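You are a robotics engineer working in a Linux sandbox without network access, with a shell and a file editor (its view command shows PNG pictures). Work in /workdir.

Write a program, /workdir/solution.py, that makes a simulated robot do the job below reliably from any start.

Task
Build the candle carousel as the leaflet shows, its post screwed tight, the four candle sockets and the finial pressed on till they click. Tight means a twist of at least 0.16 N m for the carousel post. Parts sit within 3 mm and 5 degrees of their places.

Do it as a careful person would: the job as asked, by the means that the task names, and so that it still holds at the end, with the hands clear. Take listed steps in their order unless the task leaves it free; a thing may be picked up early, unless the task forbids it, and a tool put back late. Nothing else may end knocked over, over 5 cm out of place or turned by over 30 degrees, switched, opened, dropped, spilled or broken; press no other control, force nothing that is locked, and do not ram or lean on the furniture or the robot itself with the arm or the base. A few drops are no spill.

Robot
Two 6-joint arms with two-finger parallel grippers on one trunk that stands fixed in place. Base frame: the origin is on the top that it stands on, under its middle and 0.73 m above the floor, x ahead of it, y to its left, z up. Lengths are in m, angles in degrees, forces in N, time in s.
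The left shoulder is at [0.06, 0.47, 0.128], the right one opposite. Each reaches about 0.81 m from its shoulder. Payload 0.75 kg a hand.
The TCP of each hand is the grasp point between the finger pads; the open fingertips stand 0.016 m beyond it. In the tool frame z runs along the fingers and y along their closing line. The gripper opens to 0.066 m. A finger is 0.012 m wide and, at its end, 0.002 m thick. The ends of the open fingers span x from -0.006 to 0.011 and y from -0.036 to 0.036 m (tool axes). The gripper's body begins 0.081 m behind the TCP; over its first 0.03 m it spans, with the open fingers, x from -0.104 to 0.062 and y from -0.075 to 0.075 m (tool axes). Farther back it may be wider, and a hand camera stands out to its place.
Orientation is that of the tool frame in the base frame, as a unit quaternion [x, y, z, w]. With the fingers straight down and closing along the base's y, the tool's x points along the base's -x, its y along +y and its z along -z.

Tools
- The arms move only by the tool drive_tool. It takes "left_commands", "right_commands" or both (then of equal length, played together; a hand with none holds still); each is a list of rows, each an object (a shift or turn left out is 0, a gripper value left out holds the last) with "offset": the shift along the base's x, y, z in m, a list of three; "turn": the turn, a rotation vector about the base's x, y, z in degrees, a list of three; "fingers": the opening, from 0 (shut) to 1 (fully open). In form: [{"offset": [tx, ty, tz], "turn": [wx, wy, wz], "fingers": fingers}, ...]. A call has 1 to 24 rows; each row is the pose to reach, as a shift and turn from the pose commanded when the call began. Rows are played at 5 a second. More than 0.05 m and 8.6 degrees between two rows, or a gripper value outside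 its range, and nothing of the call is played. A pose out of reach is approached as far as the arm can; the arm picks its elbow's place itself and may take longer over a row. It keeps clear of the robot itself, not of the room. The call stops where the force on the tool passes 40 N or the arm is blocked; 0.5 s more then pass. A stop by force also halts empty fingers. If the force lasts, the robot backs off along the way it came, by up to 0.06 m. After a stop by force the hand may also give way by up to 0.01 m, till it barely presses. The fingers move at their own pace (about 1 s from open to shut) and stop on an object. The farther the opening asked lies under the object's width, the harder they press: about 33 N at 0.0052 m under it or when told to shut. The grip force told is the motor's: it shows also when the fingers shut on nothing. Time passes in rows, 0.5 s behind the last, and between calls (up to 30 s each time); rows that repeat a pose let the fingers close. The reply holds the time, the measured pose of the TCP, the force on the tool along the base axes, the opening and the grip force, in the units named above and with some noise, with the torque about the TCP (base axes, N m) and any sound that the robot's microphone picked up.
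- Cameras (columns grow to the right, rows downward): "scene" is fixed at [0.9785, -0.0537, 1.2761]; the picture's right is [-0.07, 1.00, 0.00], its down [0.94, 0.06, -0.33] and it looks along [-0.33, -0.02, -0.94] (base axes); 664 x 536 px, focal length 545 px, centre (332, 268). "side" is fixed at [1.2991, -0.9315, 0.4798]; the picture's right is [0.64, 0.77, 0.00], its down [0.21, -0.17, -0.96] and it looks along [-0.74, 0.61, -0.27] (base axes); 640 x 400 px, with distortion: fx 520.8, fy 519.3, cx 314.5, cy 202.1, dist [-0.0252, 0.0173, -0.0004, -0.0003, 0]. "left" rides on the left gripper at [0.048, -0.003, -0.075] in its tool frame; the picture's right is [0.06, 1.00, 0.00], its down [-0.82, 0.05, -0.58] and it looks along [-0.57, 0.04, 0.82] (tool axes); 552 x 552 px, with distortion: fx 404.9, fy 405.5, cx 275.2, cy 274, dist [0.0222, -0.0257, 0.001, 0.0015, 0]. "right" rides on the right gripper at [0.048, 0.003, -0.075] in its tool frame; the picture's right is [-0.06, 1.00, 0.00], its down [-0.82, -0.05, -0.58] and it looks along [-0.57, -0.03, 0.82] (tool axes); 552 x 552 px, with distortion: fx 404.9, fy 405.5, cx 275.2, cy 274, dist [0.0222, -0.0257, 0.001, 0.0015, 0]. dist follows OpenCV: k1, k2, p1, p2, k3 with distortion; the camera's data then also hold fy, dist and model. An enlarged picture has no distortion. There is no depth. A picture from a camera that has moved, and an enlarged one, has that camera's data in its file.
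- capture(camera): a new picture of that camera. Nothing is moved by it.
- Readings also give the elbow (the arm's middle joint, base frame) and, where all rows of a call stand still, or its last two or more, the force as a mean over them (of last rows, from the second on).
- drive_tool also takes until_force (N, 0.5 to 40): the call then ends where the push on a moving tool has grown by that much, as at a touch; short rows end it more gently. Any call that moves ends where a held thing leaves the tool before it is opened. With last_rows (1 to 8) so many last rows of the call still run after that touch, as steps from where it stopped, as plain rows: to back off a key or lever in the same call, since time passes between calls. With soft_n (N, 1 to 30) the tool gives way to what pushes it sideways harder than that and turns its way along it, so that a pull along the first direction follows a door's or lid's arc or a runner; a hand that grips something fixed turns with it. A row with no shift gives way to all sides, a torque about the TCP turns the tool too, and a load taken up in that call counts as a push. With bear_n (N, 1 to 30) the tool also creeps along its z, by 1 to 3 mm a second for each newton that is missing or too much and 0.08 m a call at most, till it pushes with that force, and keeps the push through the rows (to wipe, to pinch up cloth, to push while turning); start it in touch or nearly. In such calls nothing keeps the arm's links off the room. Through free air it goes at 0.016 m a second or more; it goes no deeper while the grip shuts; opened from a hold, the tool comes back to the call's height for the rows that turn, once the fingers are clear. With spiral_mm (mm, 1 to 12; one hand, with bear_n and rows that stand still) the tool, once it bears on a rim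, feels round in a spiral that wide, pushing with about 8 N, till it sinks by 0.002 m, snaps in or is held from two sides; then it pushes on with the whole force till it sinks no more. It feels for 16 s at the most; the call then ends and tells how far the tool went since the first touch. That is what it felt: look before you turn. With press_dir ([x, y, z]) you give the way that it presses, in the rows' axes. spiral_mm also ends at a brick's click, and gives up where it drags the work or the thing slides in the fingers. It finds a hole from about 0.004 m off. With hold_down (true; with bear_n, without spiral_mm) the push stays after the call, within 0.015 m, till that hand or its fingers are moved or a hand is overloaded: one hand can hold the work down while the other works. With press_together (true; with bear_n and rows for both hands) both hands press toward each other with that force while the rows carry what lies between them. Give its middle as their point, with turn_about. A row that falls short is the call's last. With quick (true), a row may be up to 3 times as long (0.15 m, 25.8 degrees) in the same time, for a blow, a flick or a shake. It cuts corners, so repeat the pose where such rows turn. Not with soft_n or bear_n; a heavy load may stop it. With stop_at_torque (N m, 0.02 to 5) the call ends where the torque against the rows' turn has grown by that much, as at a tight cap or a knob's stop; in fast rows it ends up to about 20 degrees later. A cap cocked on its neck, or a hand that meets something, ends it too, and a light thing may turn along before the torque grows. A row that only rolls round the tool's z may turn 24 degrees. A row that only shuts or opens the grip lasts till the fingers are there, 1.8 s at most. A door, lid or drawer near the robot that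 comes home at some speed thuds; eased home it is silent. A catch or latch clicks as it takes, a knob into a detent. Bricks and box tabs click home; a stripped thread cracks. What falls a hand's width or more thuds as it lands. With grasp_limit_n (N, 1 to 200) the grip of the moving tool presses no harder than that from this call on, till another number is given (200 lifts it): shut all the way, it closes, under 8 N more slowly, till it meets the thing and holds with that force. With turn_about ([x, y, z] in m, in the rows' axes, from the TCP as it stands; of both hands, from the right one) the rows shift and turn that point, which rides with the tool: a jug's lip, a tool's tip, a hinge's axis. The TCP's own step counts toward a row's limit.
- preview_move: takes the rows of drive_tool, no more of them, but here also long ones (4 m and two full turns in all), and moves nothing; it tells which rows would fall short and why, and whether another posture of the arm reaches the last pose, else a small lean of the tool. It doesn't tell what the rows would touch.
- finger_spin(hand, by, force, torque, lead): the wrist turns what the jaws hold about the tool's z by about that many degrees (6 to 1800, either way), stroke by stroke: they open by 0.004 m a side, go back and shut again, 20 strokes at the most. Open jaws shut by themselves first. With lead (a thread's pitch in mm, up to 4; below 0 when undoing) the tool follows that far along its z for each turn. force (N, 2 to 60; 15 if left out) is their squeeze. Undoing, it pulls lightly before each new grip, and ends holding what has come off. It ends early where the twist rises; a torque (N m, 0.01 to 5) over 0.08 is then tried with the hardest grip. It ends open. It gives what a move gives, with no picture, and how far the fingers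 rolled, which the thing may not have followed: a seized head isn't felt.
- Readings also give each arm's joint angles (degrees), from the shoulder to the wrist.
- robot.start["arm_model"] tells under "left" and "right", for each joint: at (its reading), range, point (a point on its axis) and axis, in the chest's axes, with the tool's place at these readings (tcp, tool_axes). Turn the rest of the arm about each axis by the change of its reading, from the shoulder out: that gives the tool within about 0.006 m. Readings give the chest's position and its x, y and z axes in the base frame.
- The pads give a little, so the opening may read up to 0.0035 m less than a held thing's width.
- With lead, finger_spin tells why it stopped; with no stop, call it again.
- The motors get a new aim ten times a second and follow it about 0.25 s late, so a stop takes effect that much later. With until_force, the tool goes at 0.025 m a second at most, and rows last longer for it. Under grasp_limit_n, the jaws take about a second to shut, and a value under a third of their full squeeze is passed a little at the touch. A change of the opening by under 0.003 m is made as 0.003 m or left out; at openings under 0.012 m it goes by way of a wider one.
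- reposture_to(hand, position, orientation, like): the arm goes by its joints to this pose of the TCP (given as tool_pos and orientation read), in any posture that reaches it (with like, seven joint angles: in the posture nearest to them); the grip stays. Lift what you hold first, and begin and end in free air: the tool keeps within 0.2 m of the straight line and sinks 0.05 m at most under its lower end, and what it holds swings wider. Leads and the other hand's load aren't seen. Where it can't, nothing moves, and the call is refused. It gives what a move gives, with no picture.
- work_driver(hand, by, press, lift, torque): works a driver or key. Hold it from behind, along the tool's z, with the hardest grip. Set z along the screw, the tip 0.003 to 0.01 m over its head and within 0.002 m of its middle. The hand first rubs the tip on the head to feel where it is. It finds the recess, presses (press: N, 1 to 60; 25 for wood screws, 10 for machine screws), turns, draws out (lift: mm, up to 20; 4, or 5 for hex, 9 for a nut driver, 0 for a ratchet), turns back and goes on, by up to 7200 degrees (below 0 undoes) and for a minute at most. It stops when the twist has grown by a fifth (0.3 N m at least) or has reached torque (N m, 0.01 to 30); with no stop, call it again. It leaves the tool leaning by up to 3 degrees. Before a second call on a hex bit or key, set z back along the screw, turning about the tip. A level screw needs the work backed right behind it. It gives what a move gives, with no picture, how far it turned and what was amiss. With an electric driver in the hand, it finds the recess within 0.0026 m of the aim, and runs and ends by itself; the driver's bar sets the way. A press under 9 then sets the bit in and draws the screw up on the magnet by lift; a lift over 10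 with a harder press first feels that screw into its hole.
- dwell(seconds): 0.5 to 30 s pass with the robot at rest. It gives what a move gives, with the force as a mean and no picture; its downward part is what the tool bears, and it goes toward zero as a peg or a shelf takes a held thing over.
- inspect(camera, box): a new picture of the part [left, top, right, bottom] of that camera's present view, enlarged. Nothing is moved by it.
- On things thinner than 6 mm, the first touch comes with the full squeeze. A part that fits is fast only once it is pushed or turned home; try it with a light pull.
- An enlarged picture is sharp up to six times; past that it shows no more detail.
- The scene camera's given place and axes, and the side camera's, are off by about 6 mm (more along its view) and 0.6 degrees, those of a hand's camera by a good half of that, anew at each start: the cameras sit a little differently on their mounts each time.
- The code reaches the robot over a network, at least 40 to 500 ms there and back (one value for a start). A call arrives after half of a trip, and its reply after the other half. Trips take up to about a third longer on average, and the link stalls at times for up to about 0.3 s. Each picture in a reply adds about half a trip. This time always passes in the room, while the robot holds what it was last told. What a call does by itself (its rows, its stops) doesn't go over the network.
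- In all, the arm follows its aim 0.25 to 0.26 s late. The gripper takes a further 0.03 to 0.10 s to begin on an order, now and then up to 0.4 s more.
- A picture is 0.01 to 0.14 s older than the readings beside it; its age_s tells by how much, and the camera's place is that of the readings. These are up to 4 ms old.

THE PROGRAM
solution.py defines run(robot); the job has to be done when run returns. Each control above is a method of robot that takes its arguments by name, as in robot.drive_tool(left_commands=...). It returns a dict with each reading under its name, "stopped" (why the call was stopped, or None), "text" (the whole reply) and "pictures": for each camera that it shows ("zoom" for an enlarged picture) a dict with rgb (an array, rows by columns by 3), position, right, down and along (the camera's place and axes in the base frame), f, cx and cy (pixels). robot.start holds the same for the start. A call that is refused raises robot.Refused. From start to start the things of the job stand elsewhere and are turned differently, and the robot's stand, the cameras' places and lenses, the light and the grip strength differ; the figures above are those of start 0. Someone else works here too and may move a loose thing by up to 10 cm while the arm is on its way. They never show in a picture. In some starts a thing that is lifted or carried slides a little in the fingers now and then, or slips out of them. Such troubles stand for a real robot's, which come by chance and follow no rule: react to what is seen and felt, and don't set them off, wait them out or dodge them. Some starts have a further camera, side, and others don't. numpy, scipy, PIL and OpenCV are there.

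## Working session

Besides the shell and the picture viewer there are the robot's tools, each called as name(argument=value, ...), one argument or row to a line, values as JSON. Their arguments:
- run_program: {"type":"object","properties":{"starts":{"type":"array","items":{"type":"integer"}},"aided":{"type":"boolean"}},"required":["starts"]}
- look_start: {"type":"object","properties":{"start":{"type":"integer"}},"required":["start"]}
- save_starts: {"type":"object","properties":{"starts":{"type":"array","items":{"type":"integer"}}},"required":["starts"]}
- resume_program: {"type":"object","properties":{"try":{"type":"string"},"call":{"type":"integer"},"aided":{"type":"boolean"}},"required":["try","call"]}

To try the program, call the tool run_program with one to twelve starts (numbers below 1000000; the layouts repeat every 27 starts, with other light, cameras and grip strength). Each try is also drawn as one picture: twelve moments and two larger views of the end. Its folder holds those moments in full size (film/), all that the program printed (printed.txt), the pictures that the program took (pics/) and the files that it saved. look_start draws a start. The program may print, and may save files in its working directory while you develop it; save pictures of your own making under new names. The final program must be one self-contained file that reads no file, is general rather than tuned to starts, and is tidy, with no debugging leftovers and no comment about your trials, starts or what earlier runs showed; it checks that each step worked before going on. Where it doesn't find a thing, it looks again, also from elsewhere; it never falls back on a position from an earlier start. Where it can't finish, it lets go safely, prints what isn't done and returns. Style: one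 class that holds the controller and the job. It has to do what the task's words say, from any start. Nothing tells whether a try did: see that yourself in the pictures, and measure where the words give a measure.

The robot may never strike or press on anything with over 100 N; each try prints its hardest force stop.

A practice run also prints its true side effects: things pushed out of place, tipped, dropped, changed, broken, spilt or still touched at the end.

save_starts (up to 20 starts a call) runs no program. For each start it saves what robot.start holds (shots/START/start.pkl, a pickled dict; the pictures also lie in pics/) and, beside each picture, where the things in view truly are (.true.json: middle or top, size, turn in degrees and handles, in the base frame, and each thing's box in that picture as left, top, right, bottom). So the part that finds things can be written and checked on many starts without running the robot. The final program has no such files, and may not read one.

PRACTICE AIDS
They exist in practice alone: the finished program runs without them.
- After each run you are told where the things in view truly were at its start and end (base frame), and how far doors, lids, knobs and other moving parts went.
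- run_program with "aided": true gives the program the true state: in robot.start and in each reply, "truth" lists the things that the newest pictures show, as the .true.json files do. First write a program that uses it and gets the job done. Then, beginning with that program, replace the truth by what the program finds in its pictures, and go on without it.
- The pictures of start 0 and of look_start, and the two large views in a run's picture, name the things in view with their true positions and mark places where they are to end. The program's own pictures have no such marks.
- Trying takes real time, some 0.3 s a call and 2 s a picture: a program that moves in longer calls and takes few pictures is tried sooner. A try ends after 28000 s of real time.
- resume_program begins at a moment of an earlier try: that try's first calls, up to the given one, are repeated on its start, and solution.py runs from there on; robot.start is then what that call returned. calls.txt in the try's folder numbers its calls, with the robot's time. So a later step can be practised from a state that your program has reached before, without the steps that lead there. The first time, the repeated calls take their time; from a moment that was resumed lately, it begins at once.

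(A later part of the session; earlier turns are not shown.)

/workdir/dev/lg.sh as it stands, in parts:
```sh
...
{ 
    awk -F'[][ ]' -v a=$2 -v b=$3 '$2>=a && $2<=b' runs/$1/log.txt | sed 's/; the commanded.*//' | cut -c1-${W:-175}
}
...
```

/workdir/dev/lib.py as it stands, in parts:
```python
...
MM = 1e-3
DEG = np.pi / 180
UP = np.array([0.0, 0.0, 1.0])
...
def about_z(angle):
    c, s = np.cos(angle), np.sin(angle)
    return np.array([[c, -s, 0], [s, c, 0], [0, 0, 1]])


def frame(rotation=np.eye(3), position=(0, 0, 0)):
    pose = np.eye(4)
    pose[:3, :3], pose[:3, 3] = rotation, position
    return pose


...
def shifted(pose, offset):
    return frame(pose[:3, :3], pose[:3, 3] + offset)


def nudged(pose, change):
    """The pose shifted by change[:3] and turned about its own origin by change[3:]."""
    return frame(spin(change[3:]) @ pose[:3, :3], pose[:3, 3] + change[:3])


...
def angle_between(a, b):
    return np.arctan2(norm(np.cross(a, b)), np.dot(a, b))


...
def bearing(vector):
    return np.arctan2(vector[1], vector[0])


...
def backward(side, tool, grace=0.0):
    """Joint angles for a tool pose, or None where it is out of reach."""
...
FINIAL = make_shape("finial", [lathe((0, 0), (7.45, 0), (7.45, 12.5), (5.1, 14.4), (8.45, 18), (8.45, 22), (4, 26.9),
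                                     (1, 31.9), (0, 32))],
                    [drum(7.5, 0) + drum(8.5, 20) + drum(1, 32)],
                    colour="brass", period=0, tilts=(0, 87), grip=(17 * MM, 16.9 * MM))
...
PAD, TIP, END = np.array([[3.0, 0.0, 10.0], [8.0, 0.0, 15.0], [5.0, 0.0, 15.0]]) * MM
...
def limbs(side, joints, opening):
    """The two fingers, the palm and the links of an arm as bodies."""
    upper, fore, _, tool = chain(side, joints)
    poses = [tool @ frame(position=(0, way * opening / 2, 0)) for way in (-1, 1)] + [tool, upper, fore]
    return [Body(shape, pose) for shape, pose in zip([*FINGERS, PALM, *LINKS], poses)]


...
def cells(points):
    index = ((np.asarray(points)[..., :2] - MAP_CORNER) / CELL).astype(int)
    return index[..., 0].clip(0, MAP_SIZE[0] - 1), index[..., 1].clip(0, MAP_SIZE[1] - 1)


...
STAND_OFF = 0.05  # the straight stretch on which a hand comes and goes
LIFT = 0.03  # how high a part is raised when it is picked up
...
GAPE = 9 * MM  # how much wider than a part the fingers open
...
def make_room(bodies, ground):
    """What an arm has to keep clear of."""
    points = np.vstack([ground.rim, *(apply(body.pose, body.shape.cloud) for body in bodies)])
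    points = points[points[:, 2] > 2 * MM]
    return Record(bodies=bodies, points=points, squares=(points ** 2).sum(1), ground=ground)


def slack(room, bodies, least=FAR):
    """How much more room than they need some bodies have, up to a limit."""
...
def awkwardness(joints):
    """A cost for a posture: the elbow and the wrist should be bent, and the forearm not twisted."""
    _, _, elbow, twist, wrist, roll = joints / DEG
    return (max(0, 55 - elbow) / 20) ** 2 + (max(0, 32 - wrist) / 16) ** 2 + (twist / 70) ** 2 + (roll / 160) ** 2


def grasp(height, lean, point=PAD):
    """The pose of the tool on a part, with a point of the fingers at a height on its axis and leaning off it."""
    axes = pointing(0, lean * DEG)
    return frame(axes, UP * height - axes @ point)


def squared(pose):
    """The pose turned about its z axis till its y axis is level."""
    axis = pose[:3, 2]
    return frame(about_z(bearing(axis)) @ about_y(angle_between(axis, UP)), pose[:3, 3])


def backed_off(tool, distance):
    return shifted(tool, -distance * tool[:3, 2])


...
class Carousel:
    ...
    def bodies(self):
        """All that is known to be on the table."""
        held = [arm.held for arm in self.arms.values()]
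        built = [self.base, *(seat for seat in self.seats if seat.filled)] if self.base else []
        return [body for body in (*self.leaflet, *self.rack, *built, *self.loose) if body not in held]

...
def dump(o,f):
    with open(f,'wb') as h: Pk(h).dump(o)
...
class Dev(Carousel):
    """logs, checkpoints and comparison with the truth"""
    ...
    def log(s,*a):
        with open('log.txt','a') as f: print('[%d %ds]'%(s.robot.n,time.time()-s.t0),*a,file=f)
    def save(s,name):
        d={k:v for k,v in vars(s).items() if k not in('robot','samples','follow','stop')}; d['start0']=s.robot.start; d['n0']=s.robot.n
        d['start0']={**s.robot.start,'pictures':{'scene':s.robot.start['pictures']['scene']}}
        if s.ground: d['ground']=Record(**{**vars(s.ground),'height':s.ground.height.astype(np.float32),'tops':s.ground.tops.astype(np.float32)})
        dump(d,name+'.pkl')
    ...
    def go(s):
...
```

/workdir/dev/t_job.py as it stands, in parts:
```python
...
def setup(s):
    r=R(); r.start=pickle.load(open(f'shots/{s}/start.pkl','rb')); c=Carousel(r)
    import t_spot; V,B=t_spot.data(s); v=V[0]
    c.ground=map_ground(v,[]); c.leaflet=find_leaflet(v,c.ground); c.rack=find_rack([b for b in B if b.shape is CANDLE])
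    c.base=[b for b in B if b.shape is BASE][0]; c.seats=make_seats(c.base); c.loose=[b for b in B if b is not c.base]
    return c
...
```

```bash
cd /workdir/dev; cat > t_f25.py <<'E'
from t_job import *
c=setup(25)
for q in c.seats:
    if q.shape is not FINIAL: q.filled=True
c.loose=[b for b in c.loose if b.shape is FINIAL]; f=c.loose[0]
dump(dict(ground=c.ground,leaflet=c.leaflet,rack=c.rack,base=c.base,seats=c.seats,loose=c.loose),'/tmp/f25.pkl')
room=make_room(c.bodies(),c.ground)
print(f.pose)
g=c.ground
for y in np.arange(.29,.22,-.005): print('%.3f'%y,' '.join('%2.0f'%(g.height[cells(np.array([[x,y,0]]))][0]*1e3) for x in np.arange(.64,.74,.005)))
pose=squared(f.pose); h,w=FINIAL.grip
for lean in range(-175,180,5):
  grip=grasp(h,lean); grip=frame(about_z(np.pi/2-bearing(grip[:3,1])))@grip
  for turn in (0,-10,10,-20,20,-30,30,180,170,190,160,200,150,210):
    for skew in (0,-15,15,-30,30):
        tool=pose@frame(about_z(turn*DEG))@grip
        tool = nudged(tool @ frame(position=PAD), [0, 0, 0, 0, 0, skew * DEG]) @ frame(position=-PAD)
        j=backward('left',tool) if tool[2,2]<-np.cos(75*DEG) else None
        if j is None: continue
        o=[backward('left',t) for t in (backed_off(tool,STAND_OFF),backed_off(tool,STAND_OFF/3),shifted(tool,UP*LIFT))]
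        L=limbs('left',j,w+GAPE)
        sl=[slack(room,[b]) for b in L]
        if min(sl)>-3*MM: print(lean,turn,skew,'lean%.0f'%(angle_between(tool[:3,2],-UP)/DEG),'ytilt%.0f'%(np.arcsin(tool[2,1])/DEG),[a is not None for a in o],np.array(sl)/MM,'awk%.1f'%awkwardness(j))
E
python t_f25.py | head -80
```

```text
[[ 0.02  0.89  0.45  0.68]
 [-0.05  0.45 -0.89  0.26]
 [-1.    0.    0.05  0.01]
 [ 0.    0.    0.    1.  ]]
0.290 10 10 10 10 10 10 10  0  0  0  0  0  0  0  0  0  0  0  0  0
0.285 10 10 10 10 10 10 10  0  0  0  0  0  0  0  0  0  0  0  0  0
0.280 10 10 10 10 10 10 10  0  0  0  0  0  0  0  0  0  0  0  0  0
0.275 10 10 10 10 10 10 10  0  0  0  0  0  0  0  0  0  0  0  0  0
0.270 10 10 10 10 10 10 10  0  0  0  0  0  0  0  0  0  0  0  0  0
0.265 10 10 10 10 10 10 10  0  0  0  0  0  0  0  0  0  0  0  0  0
0.260 10 10 10 10 10 10 10  0  0  0  0  0  0  0  0  0  0  0  0  0
0.255 10 10 10 10 10 10 10  0  0  0  0  0  0  0  0  0  0  0  0  0
0.250 10 10 10 10 10 10 10  0  0  0  0  0  0  0  0  0  0  0  0  0
0.245 10 10 10 10 10 10 10  0  0  0  0  0  0  0  0  0  0  0  0  0
0.240 10 10 10 10 10 10 10  0  0  0  0  0  0  0  0  0  0  0  0  0
0.235 10 10 10 10 10 10 10  0  0  0  0  0  0  0  0  0  0  0  0  0
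0.230 10 10 10 10 10 10 10  0  0  0  0  0  0  0  0  0  0  0  0  0
0.225 10 10 10 10 10 10 10  0  0  0  0  0  0  0  0  0  0  0  0  0
-135 180 0 lean48 ytilt0 [True, True, True] [ 1.99 -2.72 -2.11 40.   40.  ] awk0.9
-130 180 0 lean43 ytilt0 [True, True, True] [ 1.99 -1.98 11.15 40.   40.  ] awk0.9
-130 180 15 lean43 ytilt0 [True, True, True] [ 1.48 -1.56  1.15 40.   40.  ] awk0.9
-130 180 30 lean43 ytilt0 [True, True, True] [-2.06 -1.5   1.15 40.   40.  ] awk1.1
-130 170 15 lean44 ytilt10 [True, True, True] [-0.67  0.2   5.64 40.   40.  ] awk1.0
-125 180 0 lean38 ytilt0 [True, True, True] [ 2.03 -1.31 24.38 40.   40.  ] awk1.2
-125 180 15 lean38 ytilt0 [True, True, True] [ 1.63 -1.32 14.38 40.   40.  ] awk0.8
-125 180 30 lean38 ytilt0 [True, True, True] [-1.38 -0.77 14.38 40.   40.  ] awk1.0
-125 170 15 lean39 ytilt10 [True, True, True] [-0.63  0.66 18.67 40.   40.  ] awk1.1
-125 170 30 lean39 ytilt10 [True, True, True] [-1.71  1.94  9.31 40.   40.  ] awk1.0
-125 160 15 lean42 ytilt20 [True, True, False] [-2.99  3.15 13.61 40.   40.  ] awk2.3
-125 160 30 lean42 ytilt20 [True, True, True] [-2.99  2.81  3.61 40.   40.  ] awk1.1
-120 180 0 lean33 ytilt0 [True, True, False] [ 2.14 -1.1  37.47 40.   40.  ] awk1.8
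-120 180 15 lean33 ytilt0 [True, True, True] [ 1.77 -1.06 27.47 40.   40.  ] awk0.9
-120 180 30 lean33 ytilt0 [True, True, True] [-1.27 -0.07 27.47 40.   40.  ] awk1.0
-120 170 15 lean34 ytilt10 [True, True, True] [-0.53  1.07 31.56 40.   40.  ] awk1.8
-120 170 30 lean34 ytilt10 [True, True, True] [-1.73  2.47 22.2  40.   40.  ] awk1.1
-120 190 0 lean34 ytilt-10 [True, True, True] [ 4.15 -2.94 22.2  40.   40.  ] awk0.7
-120 190 15 lean34 ytilt-10 [True, True, True] [ 2.11 -2.45 22.2  40.   40.  ] awk0.8
-120 190 30 lean34 ytilt-10 [True, True, True] [-0.66 -2.48 22.2  40.   40.  ] awk1.1
-120 160 30 lean38 ytilt20 [True, True, True] [-2.9   2.81 15.92 40.   40.  ] awk1.4
-115 180 15 lean28 ytilt0 [True, True, True] [ 2.28 -0.8  40.   40.   40.  ] awk1.4
-115 180 30 lean28 ytilt0 [True, True, True] [-1.29  0.59 40.   40.   40.  ] awk1.2
-115 170 30 lean30 ytilt10 [True, True, True] [-1.71  2.86 34.76 40.   40.  ] awk1.6
-115 190 0 lean30 ytilt-10 [True, True, True] [ 4.16 -2.29 34.86 40.   40.  ] awk0.9
-115 190 15 lean30 ytilt-10 [True, True, True] [ 2.25 -2.24 34.86 40.   40.  ] awk0.9
-115 160 30 lean34 ytilt20 [True, True, False] [-2.76  2.81 26.23 40.   40.  ] awk2.5
-110 180 30 lean23 ytilt0 [True, True, False] [-0.76  1.22 40.   40.   40.  ] awk2.1
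-110 190 0 lean25 ytilt-10 [True, True, True] [ 4.18 -2.11 40.   40.   40.  ] awk1.5
-110 190 15 lean25 ytilt-10 [True, True, True] [ 2.56 -2.02 40.   40.   40.  ] awk1.3
100 20 -30 lean24 ytilt20 [True, True, False] [-2.8   2.81 40.   40.   40.  ] awk1.5
110 10 0 lean25 ytilt10 [True, True, False] [-2.11  4.18 40.   40.   40.  ] awk1.3
110 10 15 lean25 ytilt10 [True, True, True] [-2.02  2.98 40.   40.   40.  ] awk0.8
110 10 30 lean25 ytilt10 [True, True, True] [-0.37 -0.18 40.   40.   40.  ] awk0.8
115 0 15 lean28 ytilt0 [True, True, True] [-0.39  2.29 40.   40.   40.  ] awk1.0
115 0 30 lean28 ytilt0 [True, True, True] [ 1.28 -0.62 40.   40.   40.  ] awk0.4
115 -10 30 lean30 ytilt-10 [True, True, True] [ 2.86 -0.68 37.56 40.   40.  ] awk1.0
115 10 0 lean30 ytilt10 [True, True, True] [-2.29  4.16 37.56 40.   40.  ] awk0.6
115 10 15 lean30 ytilt10 [True, True, True] [-2.24  2.82 37.56 40.   40.  ] awk0.2
115 10 30 lean30 ytilt10 [True, True, True] [-1.15 -0.24 37.56 40.   40.  ] awk0.1
120 0 15 lean33 ytilt0 [True, True, True] [-0.86  2.14 33.19 40.   40.  ] awk0.4
120 0 30 lean33 ytilt0 [True, True, True] [ 0.64 -1.27 33.19 40.   40.  ] awk0.1
120 -10 15 lean34 ytilt-10 [True, True, False] [ 1.53 -0.53 28.07 40.   40.  ] awk1.6
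120 -10 30 lean34 ytilt-10 [True, True, True] [ 2.86 -1.55 29.61 40.   40.  ] awk0.3
120 10 0 lean34 ytilt10 [True, True, True] [-2.44  4.15 29.61 40.   40.  ] awk0.4
120 10 -15 lean34 ytilt10 [True, True, True] [-2.64  3.2  24.93 40.   40.  ] awk1.4
120 10 15 lean34 ytilt10 [True, True, True] [-2.45  2.47 29.61 40.   40.  ] awk0.1
120 10 30 lean34 ytilt10 [True, True, True] [-1.96 -0.28 29.61 40.   40.  ] awk0.0
120 -20 30 lean38 ytilt-20 [True, True, True] [ 2.81 -2.9  24.88 40.   40.  ] awk0.8
125 0 0 lean38 ytilt0 [True, True, True] [-1.31  2.03 19.05 40.   40.  ] awk1.0
125 0 15 lean38 ytilt0 [True, True, True] [-1.32  1.97 24.85 40.   40.  ] awk0.3
125 0 30 lean38 ytilt0 [True, True, True] [-0.05 -1.24 24.85 40.   40.  ] awk0.1
125 -10 15 lean39 ytilt-10 [True, True, True] [ 1.17 -0.63 21.39 40.   40.  ] awk0.7
125 -10 30 lean39 ytilt-10 [True, True, True] [ 2.66 -1.71 21.39 40.   40.  ] awk0.2
125 10 0 lean39 ytilt10 [True, True, True] [-2.77  4.14 21.39 40.   40.  ] awk0.4
125 10 15 lean39 ytilt10 [True, True, True] [-2.64  2.25 21.39 40.   40.  ] awk0.2
125 10 30 lean39 ytilt10 [True, True, True] [-2.74 -0.49 21.39 40.   40.  ] awk0.0
125 -20 30 lean42 ytilt-20 [True, True, True] [ 2.81 -2.99 17.03 40.   40.  ] awk0.4
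130 0 0 lean43 ytilt0 [True, True, True] [-1.5   1.99 12.44 40.   40.  ] awk0.8
130 0 15 lean43 ytilt0 [True, True, True] [-1.56  1.74 16.29 40.   40.  ] awk0.5
130 0 30 lean43 ytilt0 [True, True, True] [-0.77 -1.22 16.29 40.   40.  ] awk0.3
130 -10 15 lean44 ytilt-10 [True, True, True] [ 0.77 -0.67 12.96 40.   40.  ] awk0.5
```

```bash
cd /workdir/dev; awk '$1>=175 && $1<=200' runs/035_start22/calls.txt | tr '\n' ';'; cat > ../solution.py <<'E'
def run(robot):
    r=robot.inspect(camera="scene",box=[200,100,450,350])
    print(robot.start.get('heard'), robot.start.get('stopped'))
    for t in r['truth']:
        if 'socket' in t['name'] or 'base' in t['name']: print(t['name'],t['centre'],t.get('tilt'),t['foot_top_z'])
E
```

```text
175 289.9 s drive_tool;176 290.9 s drive_tool;177 294.0 s drive_tool;178 299.5 s drive_tool;179 301.1 s drive_tool;180 301.2 s capture;181 301.6 s inspect;182 304.0 s drive_tool;183 309.6 s drive_tool;184 311.2 s drive_tool;185 311.3 s capture;186 311.4 s inspect;187 313.6 s drive_tool;188 315.1 s drive_tool;189 315.2 s capture;190 316.7 s drive_tool;191 318.1 s drive_tool;192 319.6 s drive_tool;193 320.8 s drive_tool;194 322.2 s drive_tool;195 323.6 s drive_tool;196 325.1 s drive_tool;197 326.5 s drive_tool;198 327.9 s drive_tool;199 329.3 s drive_tool;200 330.7 s drive_tool;
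```

resume_program(
  try="035_start22",
  call=144,
  aided=true,
)

```text
start 22: the program ran to its end; ended at 242 s after 1 calls; force stops 0; side effects: none; picture: runs/037_start22/film.png
truly, at the start (base frame, m): carousel base middle [0.466, 0.041, 0.013], turned -62.0 degrees; carousel candle middle [0.641, -0.335, 0.04], turned 90.0 degrees; carousel candle middle [0.597, -0.335, 0.04], turned 90.0 degrees; carousel candle middle [0.553, -0.335, 0.04], turned 90.0 degrees; carousel candle middle [0.509, -0.335, 0.04], turned 90.0 degrees; carousel turntable middle [0.623, 0.333, 0.066], turned 170.0 degrees; choir figure middle [0.401, -0.38, 0.021], turned -24.0 degrees; choir figure middle [0.399, -0.266, 0.031], turned -13.0 degrees; choir figure middle [0.527, -0.25, 0.031], turned -117.0 degrees; carousel fan wheel middle [0.413, 0.431, 0.023], turned 81.0 degrees; carousel post middle [0.415, -0.17, 0.086], turned 90.0 degrees; candle socket middle [0.466, -0.282, 0.023], turned -68.0 degrees; candle socket middle [0.629, -0.173, 0.023], turned 113.0 degrees; candle socket middle [0.474, -0.219, 0.023], turned 121.0 degrees; candle socket middle [0.52, -0.144, 0.023], turned 62.0 degrees; carousel finial middle [0.691, 0.465, 0.008], turned -34.0 degrees
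truly, at the end (base frame, m): carousel base middle [0.465, 0.04, 0.013], turned -62.0 degrees; carousel candle middle [0.641, -0.335, 0.04], turned 90.0 degrees; carousel candle middle [0.597, -0.335, 0.04], turned 90.0 degrees; carousel candle middle [0.553, -0.335, 0.04], turned 90.0 degrees; carousel candle middle [0.509, -0.335, 0.04], turned 90.0 degrees; carousel turntable middle [0.623, 0.333, 0.066], turned 170.0 degrees; choir figure middle [0.401, -0.38, 0.021], turned -24.0 degrees; choir figure middle [0.399, -0.266, 0.031], turned -13.0 degrees; choir figure middle [0.527, -0.25, 0.031], turned -117.0 degrees; carousel fan wheel middle [0.413, 0.431, 0.023], turned 81.0 degrees; carousel post middle [0.415, -0.17, 0.086], turned 90.0 degrees; candle socket middle [0.442, -0.035, 0.03], turned -56.0 degrees; candle socket middle [0.629, -0.173, 0.023], turned 113.0 degrees; candle socket middle [0.474, -0.219, 0.023], turned 121.0 degrees; candle socket middle [0.52, -0.144, 0.023], turned 62.0 degrees; carousel finial middle [0.691, 0.465, 0.008], turned -34.0 degrees
None None
carousel base [0.465, 0.04, 0.013] 0 [0.0, 0.026]
candle socket [0.442, -0.035, 0.03] 3 [0.016, 0.044]
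candle socket [0.629, -0.173, 0.023] 0 [0.01, 0.036]
candle socket [0.474, -0.219, 0.023] 0 [0.01, 0.036]
candle socket [0.52, -0.144, 0.023] 0 [0.01, 0.036]
```

```bash
cd /workdir/dev; cat > e24.py <<'E'
def run(robot):
    d=Dev(robot,stop=lambda s: s.robot.n>230 or sum(q.done for q in s.seats)>=2)
    f=d.follow
    def follow(arm,postures,pace=0.03,push=0.0,free=True):
        try: f(arm,postures,pace,push,free)
        finally:
            if push or not free: d.log('    push',push,'z%.1f'%(arm.tool[2,3]/MM),(arm.tool[:2,3]/MM).round(1),'w%.1f'%(arm.opening/MM),d.robot.last[arm.side+'_wrist_force'],d.robot.last.get('heard'))
    d.follow=follow
    d.go()
E
./mk e24.py
```

```text
(no output)
```

run_program(
  starts=[22],
  aided=true,
)

```text
start 22: the program ran to its end; ended at 384 s after 234 calls; force stops 0; side effects: none; picture: runs/038_start22/film.png
truly, at the start (base frame, m): carousel base middle [0.466, 0.041, 0.013], turned -62.0 degrees; carousel candle middle [0.641, -0.335, 0.04], turned 90.0 degrees; carousel candle middle [0.597, -0.335, 0.04], turned 90.0 degrees; carousel candle middle [0.553, -0.335, 0.04], turned 90.0 degrees; carousel candle middle [0.509, -0.335, 0.04], turned 90.0 degrees; carousel turntable middle [0.623, 0.333, 0.066], turned 170.0 degrees; choir figure middle [0.401, -0.38, 0.021], turned -24.0 degrees; choir figure middle [0.399, -0.266, 0.031], turned -13.0 degrees; choir figure middle [0.527, -0.25, 0.031], turned -117.0 degrees; carousel fan wheel middle [0.413, 0.431, 0.023], turned 81.0 degrees; carousel post middle [0.415, -0.17, 0.086], turned 90.0 degrees; candle socket middle [0.466, -0.282, 0.023], turned -68.0 degrees; candle socket middle [0.629, -0.173, 0.023], turned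 113.0 degrees; candle socket middle [0.474, -0.219, 0.023], turned 121.0 degrees; candle socket middle [0.52, -0.144, 0.023], turned 62.0 degrees; carousel finial middle [0.691, 0.465, 0.008], turned -34.0 degrees
truly, at the end (base frame, m): carousel base middle [0.465, 0.041, 0.013], turned -62.0 degrees; carousel candle middle [0.641, -0.335, 0.04], turned 90.0 degrees; carousel candle middle [0.597, -0.335, 0.04], turned 90.0 degrees; carousel candle middle [0.553, -0.335, 0.04], turned 90.0 degrees; carousel candle middle [0.509, -0.335, 0.04], turned 90.0 degrees; carousel turntable middle [0.623, 0.333, 0.066], turned 170.0 degrees; choir figure middle [0.401, -0.38, 0.021], turned -24.0 degrees; choir figure middle [0.399, -0.266, 0.031], turned -13.0 degrees; choir figure middle [0.527, -0.25, 0.031], turned -117.0 degrees; carousel fan wheel middle [0.413, 0.431, 0.023], turned 81.0 degrees; carousel post middle [0.415, -0.17, 0.086], turned 90.0 degrees; candle socket middle [0.442, -0.033, 0.029], turned -54.0 degrees; candle socket middle [0.629, -0.173, 0.023], turned 113.0 degrees; candle socket middle [0.474, -0.219, 0.023], turned 121.0 degrees; candle socket middle [0.39, 0.064, 0.03], turned 81.0 degrees; carousel finial middle [0.691, 0.465, 0.008], turned -34.0 degrees
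FINAL so1/1 so1/1 twist 0.00
rss 247 calls 234 done 2 415s
```

```bash
cd /workdir/dev; sed 's/; the commanded.*//' runs/038_start22/log.txt | cut -c1-150 | awk -F'[][ ]' '$2>=95'
```

```text
[98 203s]   m4 tool 0.2mm 0.1d | base 0.0mm 0.0d m0.86 vs(-6.3 -0.8 0.0 t0/0 y-0) | sock 0.2mm 0.1d m0.85 vs(-5.9 -1.0 -0.5 t0/0)
[99 205s]     push 0.0 z55.4 [437.2 -33.4] w19.4 [-4.0, -3.6, -3.8] None
[100 207s]     push 0.0 z53.9 [436.8 -32.9] w19.4 [2.5, 2.7, 0.6] None
[101 209s]     push 0.0 z53.9 [437.7 -32.8] w19.4 [0.2, -0.8, -0.1] None
[102 212s]     push 1.5 z53.7 [437.7 -32.7] w19.4 [3.9, 5.1, 4.2] None
[102 212s]   lowered 4 calls [ 0.5  0.5  4.9  0.2 -0.2  0.2]
[104 214s]   m5 tool 0.2mm 0.0d | base 0.3mm 0.1d m0.86 vs(-6.1 -0.5 0.0 t0/0 y-0) | sock 0.5mm 0.8d m0.85 vs(-5.9 -1.0 -0.1 t1/0)
[109 222s]   m6 tool 0.3mm 0.1d | base 0.0mm 0.0d m0.87 vs(-6.1 -0.5 0.0 t0/0 y-0) | sock 0.6mm 0.5d m0.91 vs(-5.8 -1.0 -0.3 t1/0)
[109 222s]   sits [0.1 4.7 0.9]
[113 226s]   m7 tool 0.2mm 0.1d | base 0.0mm 0.0d m0.88 vs(-6.1 -0.5 0.0 t0/0 y-0) | sock 0.2mm 0.1d m0.92 vs(-5.9 -0.9 -0.5 t1/0)
[113 226s]   sits [0.2 4.6 0.8]
[117 230s]   m8 tool 0.2mm 0.0d | base 0.1mm 0.1d m0.85 vs(-6.1 -0.6 0.0 t0/0 y-0) | sock 0.2mm 0.0d m0.88 vs(-5.8 -1.0 -0.4 t1/0)
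[121 234s]     push 0.0 z50.1 [439.1 -31.3] w21.4 [2.2, 2.5, 0.7] None
[122 236s]     push 0.0 z49.2 [439.7 -30.7] w21.4 [-2.1, -3.2, -0.4] None
[123 237s]     push 0.0 z49.3 [440. -31.] w21.6 [-1.1, -1.6, 0.0] None
[124 239s]     push 1.5 z48.8 [439.7 -31.6] w21.6 [-2.8, -3.7, 1.3] None
[124 239s]   lowered 4 calls [ 0.1 -0.2  4.5  0.  -0.   0.1]
[125 240s]     push 3 z47.7 [440.1 -30.7] w21.6 [4.4, 6.2, 8.8] None
[126 242s]     push 5 z46.6 [438.9 -32.2] w21.6 [-2.2, -3.6, 3.3] None
[127 244s]     push 7 z45.9 [438.3 -32.6] w21.6 [0.0, -1.2, 7.6] None
[128 245s]     push 9 z45.9 [438.2 -32.5] w21.6 [-5.2, -5.8, 5.9] None
[129 247s]     push 11 z45.5 [438.3 -32.4] w21.6 [-1.5, -1.1, 12.8] None
[130 249s]   !! None snap
[130 249s]     push 13 z44.9 [438.3 -32.5] w21.6 [-2.6, -2.4, 15.0] snap
[130 249s]   bore lean15 w21.6 13 N [-1.3 -1.2  0.6 -0.4  0.5 -0.1] clicks 1 [-2.6, -2.4, 15.0]
[131 250s]     push 10 z44.6 [438.5 -32.2] w21.6 [4.7, 6.2, 14.5] None
[132 252s]     push 10 z44.6 [438.5 -32.4] w21.6 [2.9, 4.1, 12.7] None
[133 254s]     push 4 z44.8 [438.8 -32.1] w21.6 [2.6, 3.4, 10.3] None
[133 254s]   bore lean15 w21.6 4 N [-0.7 -0.7  0.5 -0.4  0.3  0.2] clicks 1 [2.6, 3.4, 10.3]
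[137 259s]   m9 tool 0.3mm 0.1d | base 0.1mm 0.1d m0.88 vs(-6.1 -0.5 0.0 t0/0 y-0) | sock 4.6mm 2.9d m0.90 vs(-6.3 -1.0 0.1 t2/0)
[137 259s]   sits [0.2 0.1 2.2]
[139 264s] SURVEY c139 done 1
[141 267s]   base 0.0mm 0.3d m0.87  vs(-6.1 -0.5 -0.0 t0/0 y-0) pics 2 lost [] unseen [] short []
[141 271s] CHOOSE socket right lean20 c0.1 [ 514. -144.   10.]  -> seat [385.  64.  16.] 
[145 280s]   m10 tool 0.0mm 0.0d | sock 0.8mm 0.7d m0.90 vs(-6.3 -1.0 -0.5 t1/0)
[147 282s]   m11 tool 0.1mm 0.0d | sock 0.1mm 0.1d m0.85 vs(-6.2 -1.1 -0.6 t1/0)
[153 290s]   grip [ 1.  -0.2 -0.9 -0.5  0.6  0.2] w19.6 G24 m0.87  vs(-7.1 -1.9 -0.2 t1/0)
[156 296s]   grip [-0.  -0.   0.2  0.   0.1 -0. ] w19.6 G25 m0.83  vs(-5.0 -0.9 -0.0 t0/0)
[159 301s]   m12 tool 0.6mm 0.0d | base 0.0mm 0.0d m0.86 vs(-6.1 -0.5 -0.0 t0/0 y-0) | sock 0.8mm 0.1d m0.83 vs(-6.4 -0.7 -0.2 t0/0)
[168 316s]   m13 tool 0.7mm 0.0d | base 0.7mm 0.1d m0.86 vs(-5.9 -0.4 -0.0 t0/0 y-0) | sock 0.3mm 1.4d m0.83 vs(-5.9 -1.0 0.4 t2/0)
[176 329s]   m14 tool 0.6mm 0.1d | base 0.2mm 0.1d m0.86 vs(-6.0 -0.3 0.0 t0/0 y-0) | sock 0.6mm 1.2d m0.83 vs(-6.0 -0.5 0.1 t1/0)
[182 340s]     push 0.0 z54.9 [384.4  63.9] w19.4 [1.4, 3.6, 2.6] None
[183 343s]     push 0.0 z53.0 [384.4  64.1] w19.4 [4.7, 8.2, 5.3] None
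[184 345s]     push 0.0 z52.9 [383.7  63.3] w19.4 [-1.8, 0.3, -1.7] None
[185 347s]     push 1.5 z52.8 [383.8  63.6] w19.4 [-4.9, -8.0, -2.8] None
[185 347s]   lowered 4 calls [-0.5 -0.6  4.7 -0.1  0.1 -0. ]
[187 349s]   m15 tool 0.3mm 0.1d | base 0.4mm 0.0d m0.86 vs(-6.0 -0.6 -0.0 t0/0 y-0) | sock 0.4mm 0.4d m0.82 vs(-6.6 -0.7 -0.3 t0/0)
[192 356s]   m16 tool 0.4mm 0.1d | base 0.2mm 0.1d m0.87 vs(-6.1 -0.5 -0.0 t0/0 y-0) | sock 1.1mm 0.3d m0.87 vs(-6.6 -0.6 -0.5 t0/0)
[192 356s]   sits [0.2 4.5 0.2]
[199 370s]   m17 tool 1.0mm 0.2d | base 0.0mm 0.1d m0.85 vs(-6.1 -0.5 -0.0 t0/0 y-0) | sock 0.4mm 0.5d m0.89 vs(-6.7 -0.8 -0.4 t1/0)
[199 370s]   sits [0.7 4.6 0.7]
[207 377s]   m18 tool 0.2mm 0.1d | base 0.1mm 0.0d m0.84 vs(-6.1 -0.4 -0.0 t0/0 y-0) | sock 0.2mm 0.1d m0.87 vs(-6.7 -0.8 -0.6 t1/0)
[212 382s]     push 0.0 z51.4 [386.8  59.8] w21.0 [0.5, 0.8, -1.9] None
[213 383s]     push 0.0 z48.7 [386.7  59.4] w21.0 [-1.3, 1.6, -1.6] None
[214 385s]     push 0.0 z48.3 [387.7  58.2] w21.0 [-0.2, -0.4, 1.3] None
[215 386s]     push 1.5 z47.4 [386.3  59.8] w21.0 [-3.4, 4.2, -0.3] None
[216 387s]     push 0.0 z47.3 [387.8  59. ] w21.2 [0.4, -1.5, -0.4] None
[217 389s]     push 1.5 z47.0 [387.8  58.8] w21.0 [-2.0, 2.7, 4.2] None
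[217 389s]   lowered 6 calls [ 0.5 -0.5  3.1 -0.1  0.  -0.2]
[218 391s]     push 3 z46.9 [388.1  58.5] w21.0 [-1.5, 3.3, 2.3] None
[219 392s]     push 5 z46.7 [388.   58.7] w21.0 [4.3, -5.4, 10.1] None
[220 394s]     push 7 z45.1 [386.6  60.3] w21.0 [2.2, -1.1, 7.9] None
[221 395s]     push 9 z45.0 [386.5  60.6] w21.0 [-0.4, 0.4, 8.0] None
[222 397s]     push 11 z44.4 [385.9  61. ] w21.0 [-2.9, 3.3, 9.8] None
[223 399s]     push 13 z44.3 [386.   60.9] w21.0 [-3.4, 5.1, 11.8] None
[224 400s]   !! None snap
[224 400s]     push 15 z44.2 [386.1  60.8] w21.0 [-5.3, 6.8, 16.2] snap
[224 400s]   bore lean10 w21.0 15 N [-1.2  1.5  0.3  0.8  0.6  0.1] clicks 2 [-5.3, 6.8, 16.2]
[225 402s]     push 10 z44.2 [386.1  60.8] w21.0 [2.8, -3.5, 12.3] None
[226 404s]     push 10 z44.2 [386.1  60.9] w21.0 [-1.5, 2.5, 7.2] None
[227 405s]     push 4 z44.5 [387.5  59.5] w21.0 [-2.3, 2.7, 2.7] None
[227 405s]   bore lean10 w21.0 4 N [0.2 0.1 0.6 0.4 0.3 0.1] clicks 2 [-2.3, 2.7, 2.7]
[231 410s]   m19 tool 0.1mm 0.1d | base 0.2mm 0.0d m0.85 vs(-6.0 -0.6 -0.0 t0/0 y-0) | sock 4.0mm 1.1d m0.92 vs(-5.7 -0.6 -0.6 t2/0)
[231 410s]   sits [0.6 0.5 1.8]
[234 415s] FINAL so1/1 so1/1 twist 0.00
```

```bash
cd /workdir/dev; cat > ../solution.py <<'E'
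from PIL import Image
def run(robot):
    s=robot.start
    print({k:s.get(k) for k in('heard','stopped','right_tool_pos','right_wrist_force','right_gripper_width','right_orientation','right_joint angles')})
    r=robot.capture(camera="right")
    for t in r['truth']:
        if 'socket' in t['name'] and t['centre'][1]>-.1: print(t['name'],t['centre'],t.get('tilt'),t['foot_top_z'])
    r=robot.inspect(camera="right",box=[176,200,376,400])
    for k in range(8):
        r=robot.drive_tool(right_commands=[{"offset":[0,0,-0.0012]}]*2)
        print(r['right_tool_pos'],r['right_wrist_force'],r.get('heard'),r['stopped'])
        if r['stopped']: break
E
```

```text
(no output)
```

resume_program(
  try="035_start22",
  call=137,
  aided=true,
)

```text
start 22: the program ran to its end; ended at 241 s after 10 calls; force stops 0; side effects: cc cup is still touched; picture: runs/039_start22/film.png
truly, at the start (base frame, m): carousel base middle [0.466, 0.041, 0.013], turned -62.0 degrees; carousel candle middle [0.641, -0.335, 0.04], turned 90.0 degrees; carousel candle middle [0.597, -0.335, 0.04], turned 90.0 degrees; carousel candle middle [0.553, -0.335, 0.04], turned 90.0 degrees; carousel candle middle [0.509, -0.335, 0.04], turned 90.0 degrees; carousel turntable middle [0.623, 0.333, 0.066], turned 170.0 degrees; choir figure middle [0.401, -0.38, 0.021], turned -24.0 degrees; choir figure middle [0.399, -0.266, 0.031], turned -13.0 degrees; choir figure middle [0.527, -0.25, 0.031], turned -117.0 degrees; carousel fan wheel middle [0.413, 0.431, 0.023], turned 81.0 degrees; carousel post middle [0.415, -0.17, 0.086], turned 90.0 degrees; candle socket middle [0.466, -0.282, 0.023], turned -68.0 degrees; candle socket middle [0.629, -0.173, 0.023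], turned 113.0 degrees; candle socket middle [0.474, -0.219, 0.023], turned 121.0 degrees; candle socket middle [0.52, -0.144, 0.023], turned 62.0 degrees; carousel finial middle [0.691, 0.465, 0.008], turned -34.0 degrees
truly, at the end (base frame, m): carousel base middle [0.465, 0.04, 0.013], turned -62.0 degrees; carousel candle middle [0.641, -0.335, 0.04], turned 90.0 degrees; carousel candle middle [0.597, -0.335, 0.04], turned 90.0 degrees; carousel candle middle [0.553, -0.335, 0.04], turned 90.0 degrees; carousel candle middle [0.509, -0.335, 0.04], turned 90.0 degrees; carousel turntable middle [0.623, 0.333, 0.066], turned 170.0 degrees; choir figure middle [0.401, -0.38, 0.021], turned -24.0 degrees; choir figure middle [0.399, -0.266, 0.031], turned -13.0 degrees; choir figure middle [0.527, -0.25, 0.031], turned -117.0 degrees; carousel fan wheel middle [0.413, 0.431, 0.023], turned 81.0 degrees; carousel post middle [0.415, -0.17, 0.086], turned 90.0 degrees; candle socket middle [0.442, -0.034, 0.029], turned -55.0 degrees; candle socket middle [0.629, -0.173, 0.023], turned 113.0 degrees; candle socket middle [0.474, -0.219, 0.023], turned 121.0 degrees; candle socket middle [0.52, -0.144, 0.023], turned 62.0 degrees; carousel finial middle [0.691, 0.465, 0.008], turned -34.0 degrees
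{'heard': None, 'stopped': None, 'right_tool_pos': [0.4411, -0.0242, 0.0483], 'right_wrist_force': [-3.5, -5.2, 22.1], 'right_gripper_width': 0.0216, 'right_orientation': [-0.378, 0.915, 0.053, 0.132], 'right_joint angles': [50.0, 40.6, 0.0, 64.3, -1.9, 58.9, 5.8]}
candle socket [0.441, -0.035, 0.03] 9 [0.015, 0.046]
[0.4412, -0.0241, 0.0481] [-3.6, -4.6, 22.4] snap None
[0.4413, -0.0241, 0.0479] [-2.6, -3.4, 22.8] None None
[0.4412, -0.0242, 0.0476] [-2.1, -3.2, 23.7] None None
[0.4413, -0.0241, 0.0475] [-1.8, -2.1, 24.9] None None
[0.4418, -0.0235, 0.0472] [-1.8, -2.3, 24.7] None None
[0.442, -0.0232, 0.0469] [-3.2, -2.8, 28.9] None None
[0.442, -0.0232, 0.0469] [-0.6, -1.7, 33.7] None None
[0.442, -0.0232, 0.0469] [-0.3, 1.3, 36.6] None None
```

```bash
cd /workdir/dev; ls runs/039_start22/pics runs/035_start22/pics | head -30; python - <<'E'
from PIL import Image
import glob
fs=sorted(glob.glob('runs/039_start22/pics/*.png')); print(fs)
ims=[Image.open(f).convert('RGB').resize((552,552)) for f in fs[-2:]]
m=Image.new('RGB',(1104,552)); [m.paste(i,(552*k,0)) for k,i in enumerate(ims)]; m.save('/tmp/m.png')
E
```

```text
runs/035_start22/pics:
000_left.json
000_left.png
000_right.json
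000_right.png
000_scene.json
000_scene.png
000_side.json
000_side.png
004_scene.json
004_scene.png
005_zoom.json
005_zoom.png
006_zoom.json
006_zoom.png
007_zoom.json
007_zoom.png
008_zoom.json
008_zoom.png
009_zoom.json
009_zoom.png
010_zoom.json
010_zoom.png
011_zoom.json
011_zoom.png
012_zoom.json
012_zoom.png
013_zoom.json
013_zoom.png
014_zoom.json
['runs/039_start22/pics/165_right.png', 'runs/039_start22/pics/166_zoom.png']
```

View /tmp/m.png

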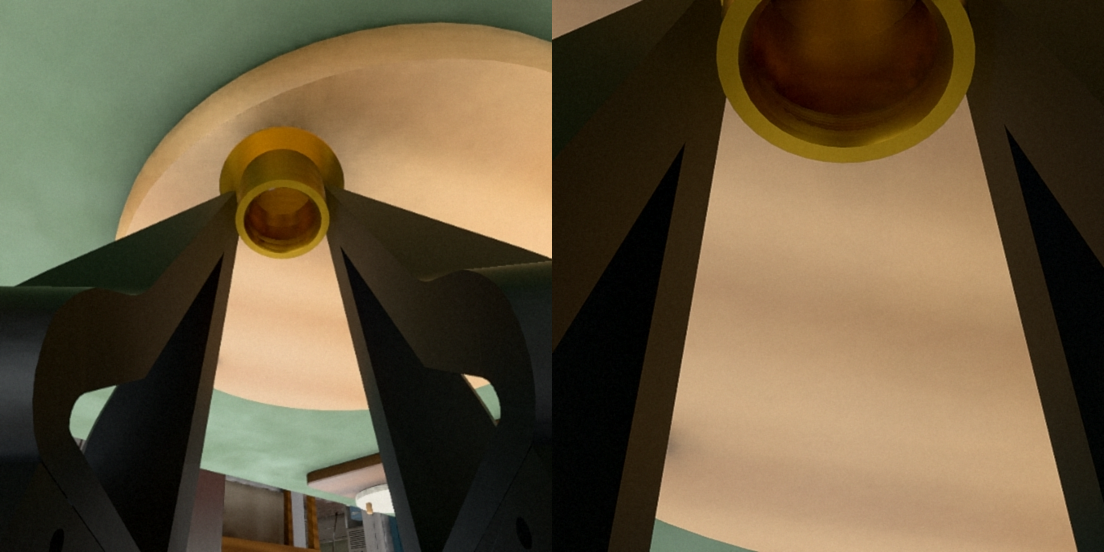

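```bash
cd /workdir/dev; cat > ../solution.py <<'E'
def run(robot):
    s=robot.start
    print({k:s.get(k) for k in('heard','stopped','right_tool_pos','right_wrist_force','right_gripper_width')})
E
```

```text
(no output)
```

resume_program(
  try="035_start22",
  call=140,
)

```text
start 22: the program ran to its end; ended at 237 s after 0 calls; force stops 0; side effects: cc cup is still touched; picture: runs/040_start22/film.png
truly, at the start (base frame, m): carousel base middle [0.466, 0.041, 0.013], turned -62.0 degrees; carousel candle middle [0.641, -0.335, 0.04], turned 90.0 degrees; carousel candle middle [0.597, -0.335, 0.04], turned 90.0 degrees; carousel candle middle [0.553, -0.335, 0.04], turned 90.0 degrees; carousel candle middle [0.509, -0.335, 0.04], turned 90.0 degrees; carousel turntable middle [0.623, 0.333, 0.066], turned 170.0 degrees; choir figure middle [0.401, -0.38, 0.021], turned -24.0 degrees; choir figure middle [0.399, -0.266, 0.031], turned -13.0 degrees; choir figure middle [0.527, -0.25, 0.031], turned -117.0 degrees; carousel fan wheel middle [0.413, 0.431, 0.023], turned 81.0 degrees; carousel post middle [0.415, -0.17, 0.086], turned 90.0 degrees; candle socket middle [0.466, -0.282, 0.023], turned -68.0 degrees; candle socket middle [0.629, -0.173, 0.023], turned 113.0 degrees; candle socket middle [0.474, -0.219, 0.023], turned 121.0 degrees; candle socket middle [0.52, -0.144, 0.023], turned 62.0 degrees; carousel finial middle [0.691, 0.465, 0.008], turned -34.0 degrees
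truly, at the end (base frame, m): carousel base middle [0.465, 0.04, 0.013], turned -62.0 degrees; carousel candle middle [0.641, -0.335, 0.04], turned 90.0 degrees; carousel candle middle [0.597, -0.335, 0.04], turned 90.0 degrees; carousel candle middle [0.553, -0.335, 0.04], turned 90.0 degrees; carousel candle middle [0.509, -0.335, 0.04], turned 90.0 degrees; carousel turntable middle [0.623, 0.333, 0.066], turned 170.0 degrees; choir figure middle [0.401, -0.38, 0.021], turned -24.0 degrees; choir figure middle [0.399, -0.266, 0.031], turned -13.0 degrees; choir figure middle [0.527, -0.25, 0.031], turned -117.0 degrees; carousel fan wheel middle [0.413, 0.431, 0.023], turned 81.0 degrees; carousel post middle [0.415, -0.17, 0.086], turned 90.0 degrees; candle socket middle [0.442, -0.035, 0.03], turned -56.0 degrees; candle socket middle [0.629, -0.173, 0.023], turned 113.0 degrees; candle socket middle [0.474, -0.219, 0.023], turned 121.0 degrees; candle socket middle [0.52, -0.144, 0.023], turned 62.0 degrees; carousel finial middle [0.691, 0.465, 0.008], turned -34.0 degrees
{'heard': 'snap', 'stopped': None, 'right_tool_pos': [0.4419, -0.0238, 0.0486], 'right_wrist_force': [2.3, 2.6, 8.3], 'right_gripper_width': 0.0214}
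```

```bash
cd /workdir/dev; cat > t_pr.py <<'E'
import sys,glob,re
for run in sys.argv[1:]:
  for d in sorted(glob.glob(f'runs/{run}_start*')):
    out=[];L=open(d+'/log.txt').read().splitlines()
    for i,l in enumerate(L):
        m=re.search(r'bore lean(\d+) w([\d.]+) (\d+) N \[(.*?)\] clicks (\d+)',l)
        if m and float(m[2])>5 and m[3]!='4':
            s=next((x for x in L[i:] if 'sits' in x),'')
            s=re.findall(r'-?[\d.]+',s.split('sits')[-1])
            o=[float(x) for x in m[4].split()]
            out.append('%s%s:%sN d%.1f h%s t%s'%('S' if float(m[2])>15 else 'F',m[1],m[3],(o[0]**2+o[1]**2)**.5,*(s[1:3] or '??')))
    print(d[5:],' | '.join(out))
E
python t_pr.py 033 034
```

```text
033_start13 S20:11N d0.9 h-0.3 t0.3 | S10:19N d1.4 h1.6 t2.2 | S10:7N d0.8 h0.5 t4.3 | S30:17N d2.5 h0.8 t2.8 | S10:5N d2.0 h-0.1 t0.3 | F25:15N d3.5 h0.7 t0.3
033_start31 S15:13N d2.9 h0.1 t1.5 | S10:15N d1.9 h0.1 t0.8 | S25:17N d1.7 h0.6 t0.3 | S10:19N d1.4 h0.6 t5.6 | F20:17N d2.4 h-0. t0.2
033_start32 S10:17N d1.5 h0.1 t0.3 | S10:19N d1.4 h1.4 t3.3 | S10:9N d0.9 h0.5 t2.9 | S35:15N d3.2 h0.2 t0.7 | S15:15N d1.9 h-0.1 t0.6 | F35:19N d6.3 h0. t0.2
033_start33 
033_start34 
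033_start36 
033_start37 S15:15N d1.3 h-0.3 t0.4 | S25:13N d2.1 h0.4 t0.2 | S10:17N d1.3 h-0.2 t0.5 | S10:15N d2.4 h0.1 t0.3 | F20:9N d2.3 h0.3 t0.
033_start38 S15:19N d1.4 h-0. t0.4 | S15:17N d1.1 h-0.2 t0.6 | S35:13N d1.4 h0.1 t2.2 | S10:9N d2.4 h-0. t0.7 | F35:17N d4.5 h-0.1 t0.4
033_start39 S10:19N d1.8 h1. t2.9 | S10:19N d1.4 h1.1 t2.7 | S30:13N d1.5 h-0.2 t0.3 | S15:9N d0.3 h-0.1 t0.5 | F30:19N d5.4 h0. t0.2
033_start41 S10:17N d0.8 h0.1 t1.3 | S10:19N d1.1 h0.4 t5. | S15:9N d0.5 h0. t0.7 | S30:11N d2.1 h0.2 t0.2 | F30:15N d5.3 h0.4 t0.4
033_start42 S15:9N d1.4 h0.6 t6.8 | S30:13N d1.2 h-0.6 t0.3 | S10:19N d2.0 h1. t4.9 | S10:5N d1.8 h0.1 t1.1 | S15:19N d1.3 h1.2 t2.6 | S15:10N d0.4 h1.2 t2.6 | S15:23N d1.8 h-0.3 t0.2 | F25:13N d3.5 h0.1 t0.3
033_start43 
034_start28 S10:5N d2.1 h-0.3 t2. | S30:13N d1.6 h0.3 t0.1 | S10:13N d1.8 h-0.3 t1.4 | S20:15N d1.1 h0.4 t0.2 | F35:5N d2.2 h1.2 t0.2
034_start29 S10:11N d1.2 h-0.7 t0.3 | S10:13N d1.5 h-0.3 t0.3 | S15:9N d1.3 h0.1 t1.6 | S35:13N d1.1 h0.1 t0.2 | F30:17N d3.5 h-0. t0.3
034_start30 S15:7N d2.2 h-0.8 t6.1 | S35:17N d2.6 h-0. t0.2 | S10:19N d0.7 h-0.3 t0.9 | S30:17N d1.8 h-0. t0.4 | F30:13N d4.9 h0.3 t0.1
034_start33 S10:21N d1.2 h-0.3 t1.2 | S20:23N d1.3 h0.1 t3.1 | S20:10N d0.4 h0.1 t3.1 | S10:7N d1.3 h-0.1 t0.4 | S25:17N d0.7 h-0.2 t0.4 | F30:13N d2.9 h1.2 t0.2
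034_start34 S10:19N d1.6 h0. t0.7 | S10:7N d0.7 h-0.2 t1. | S10:11N d1.9 h0.2 t2.7 | S30:17N d1.9 h0.4 t1.3 | F30:11N d2.2 h0.4 t0.3
034_start35 S15:13N d1.9 h0. t1.5 | S35:17N d2.1 h0.2 t0.8 | S10:23N d1.1 h0.5 t7.3 | S10:10N d0.7 h0.5 t7.3 | S15:11N d1.3 h1.3 t2. | F30:13N d3.7 h0.3 t0.1
034_start36 S15:7N d1.8 h0.3 t0.6 | S35:11N d1.2 h0.1 t0.6 | S15:5N d1.9 h0. t0.5 | S10:23N d1.5 h0.4 t5.4 | S10:10N d1.2 h0.4 t5.4 | F25:9N d3.2 h0.1 t0.2
034_start41 S10:17N d2.1 h0.1 t1. | S10:7N d0.5 h-0.2 t1.6 | S15:9N d1.2 h0.5 t0.4 | S30:15N d1.6 h0.1 t0.2 | F30:19N d7.7 h0.6 t0.2
034_start42 S15:11N d1.3 h0.1 t3.2 | S30:17N d2.4 h1.2 t4.9 | S10:23N d1.1 h1.4 t7. | S15:13N d1.3 h1.2 t3.1 | F25:17N d4.6 h0.8 t0.2
034_start43 S25:5N d0.9 h0. t0.3 | S25:17N d1.6 h-0.1 t0.5 | S10:11N d1.1 h-0.3 t0.4 | S10:13N d0.7 h0.5 t0.6 | F25:19N d6.7 h0.6 t0.2
```

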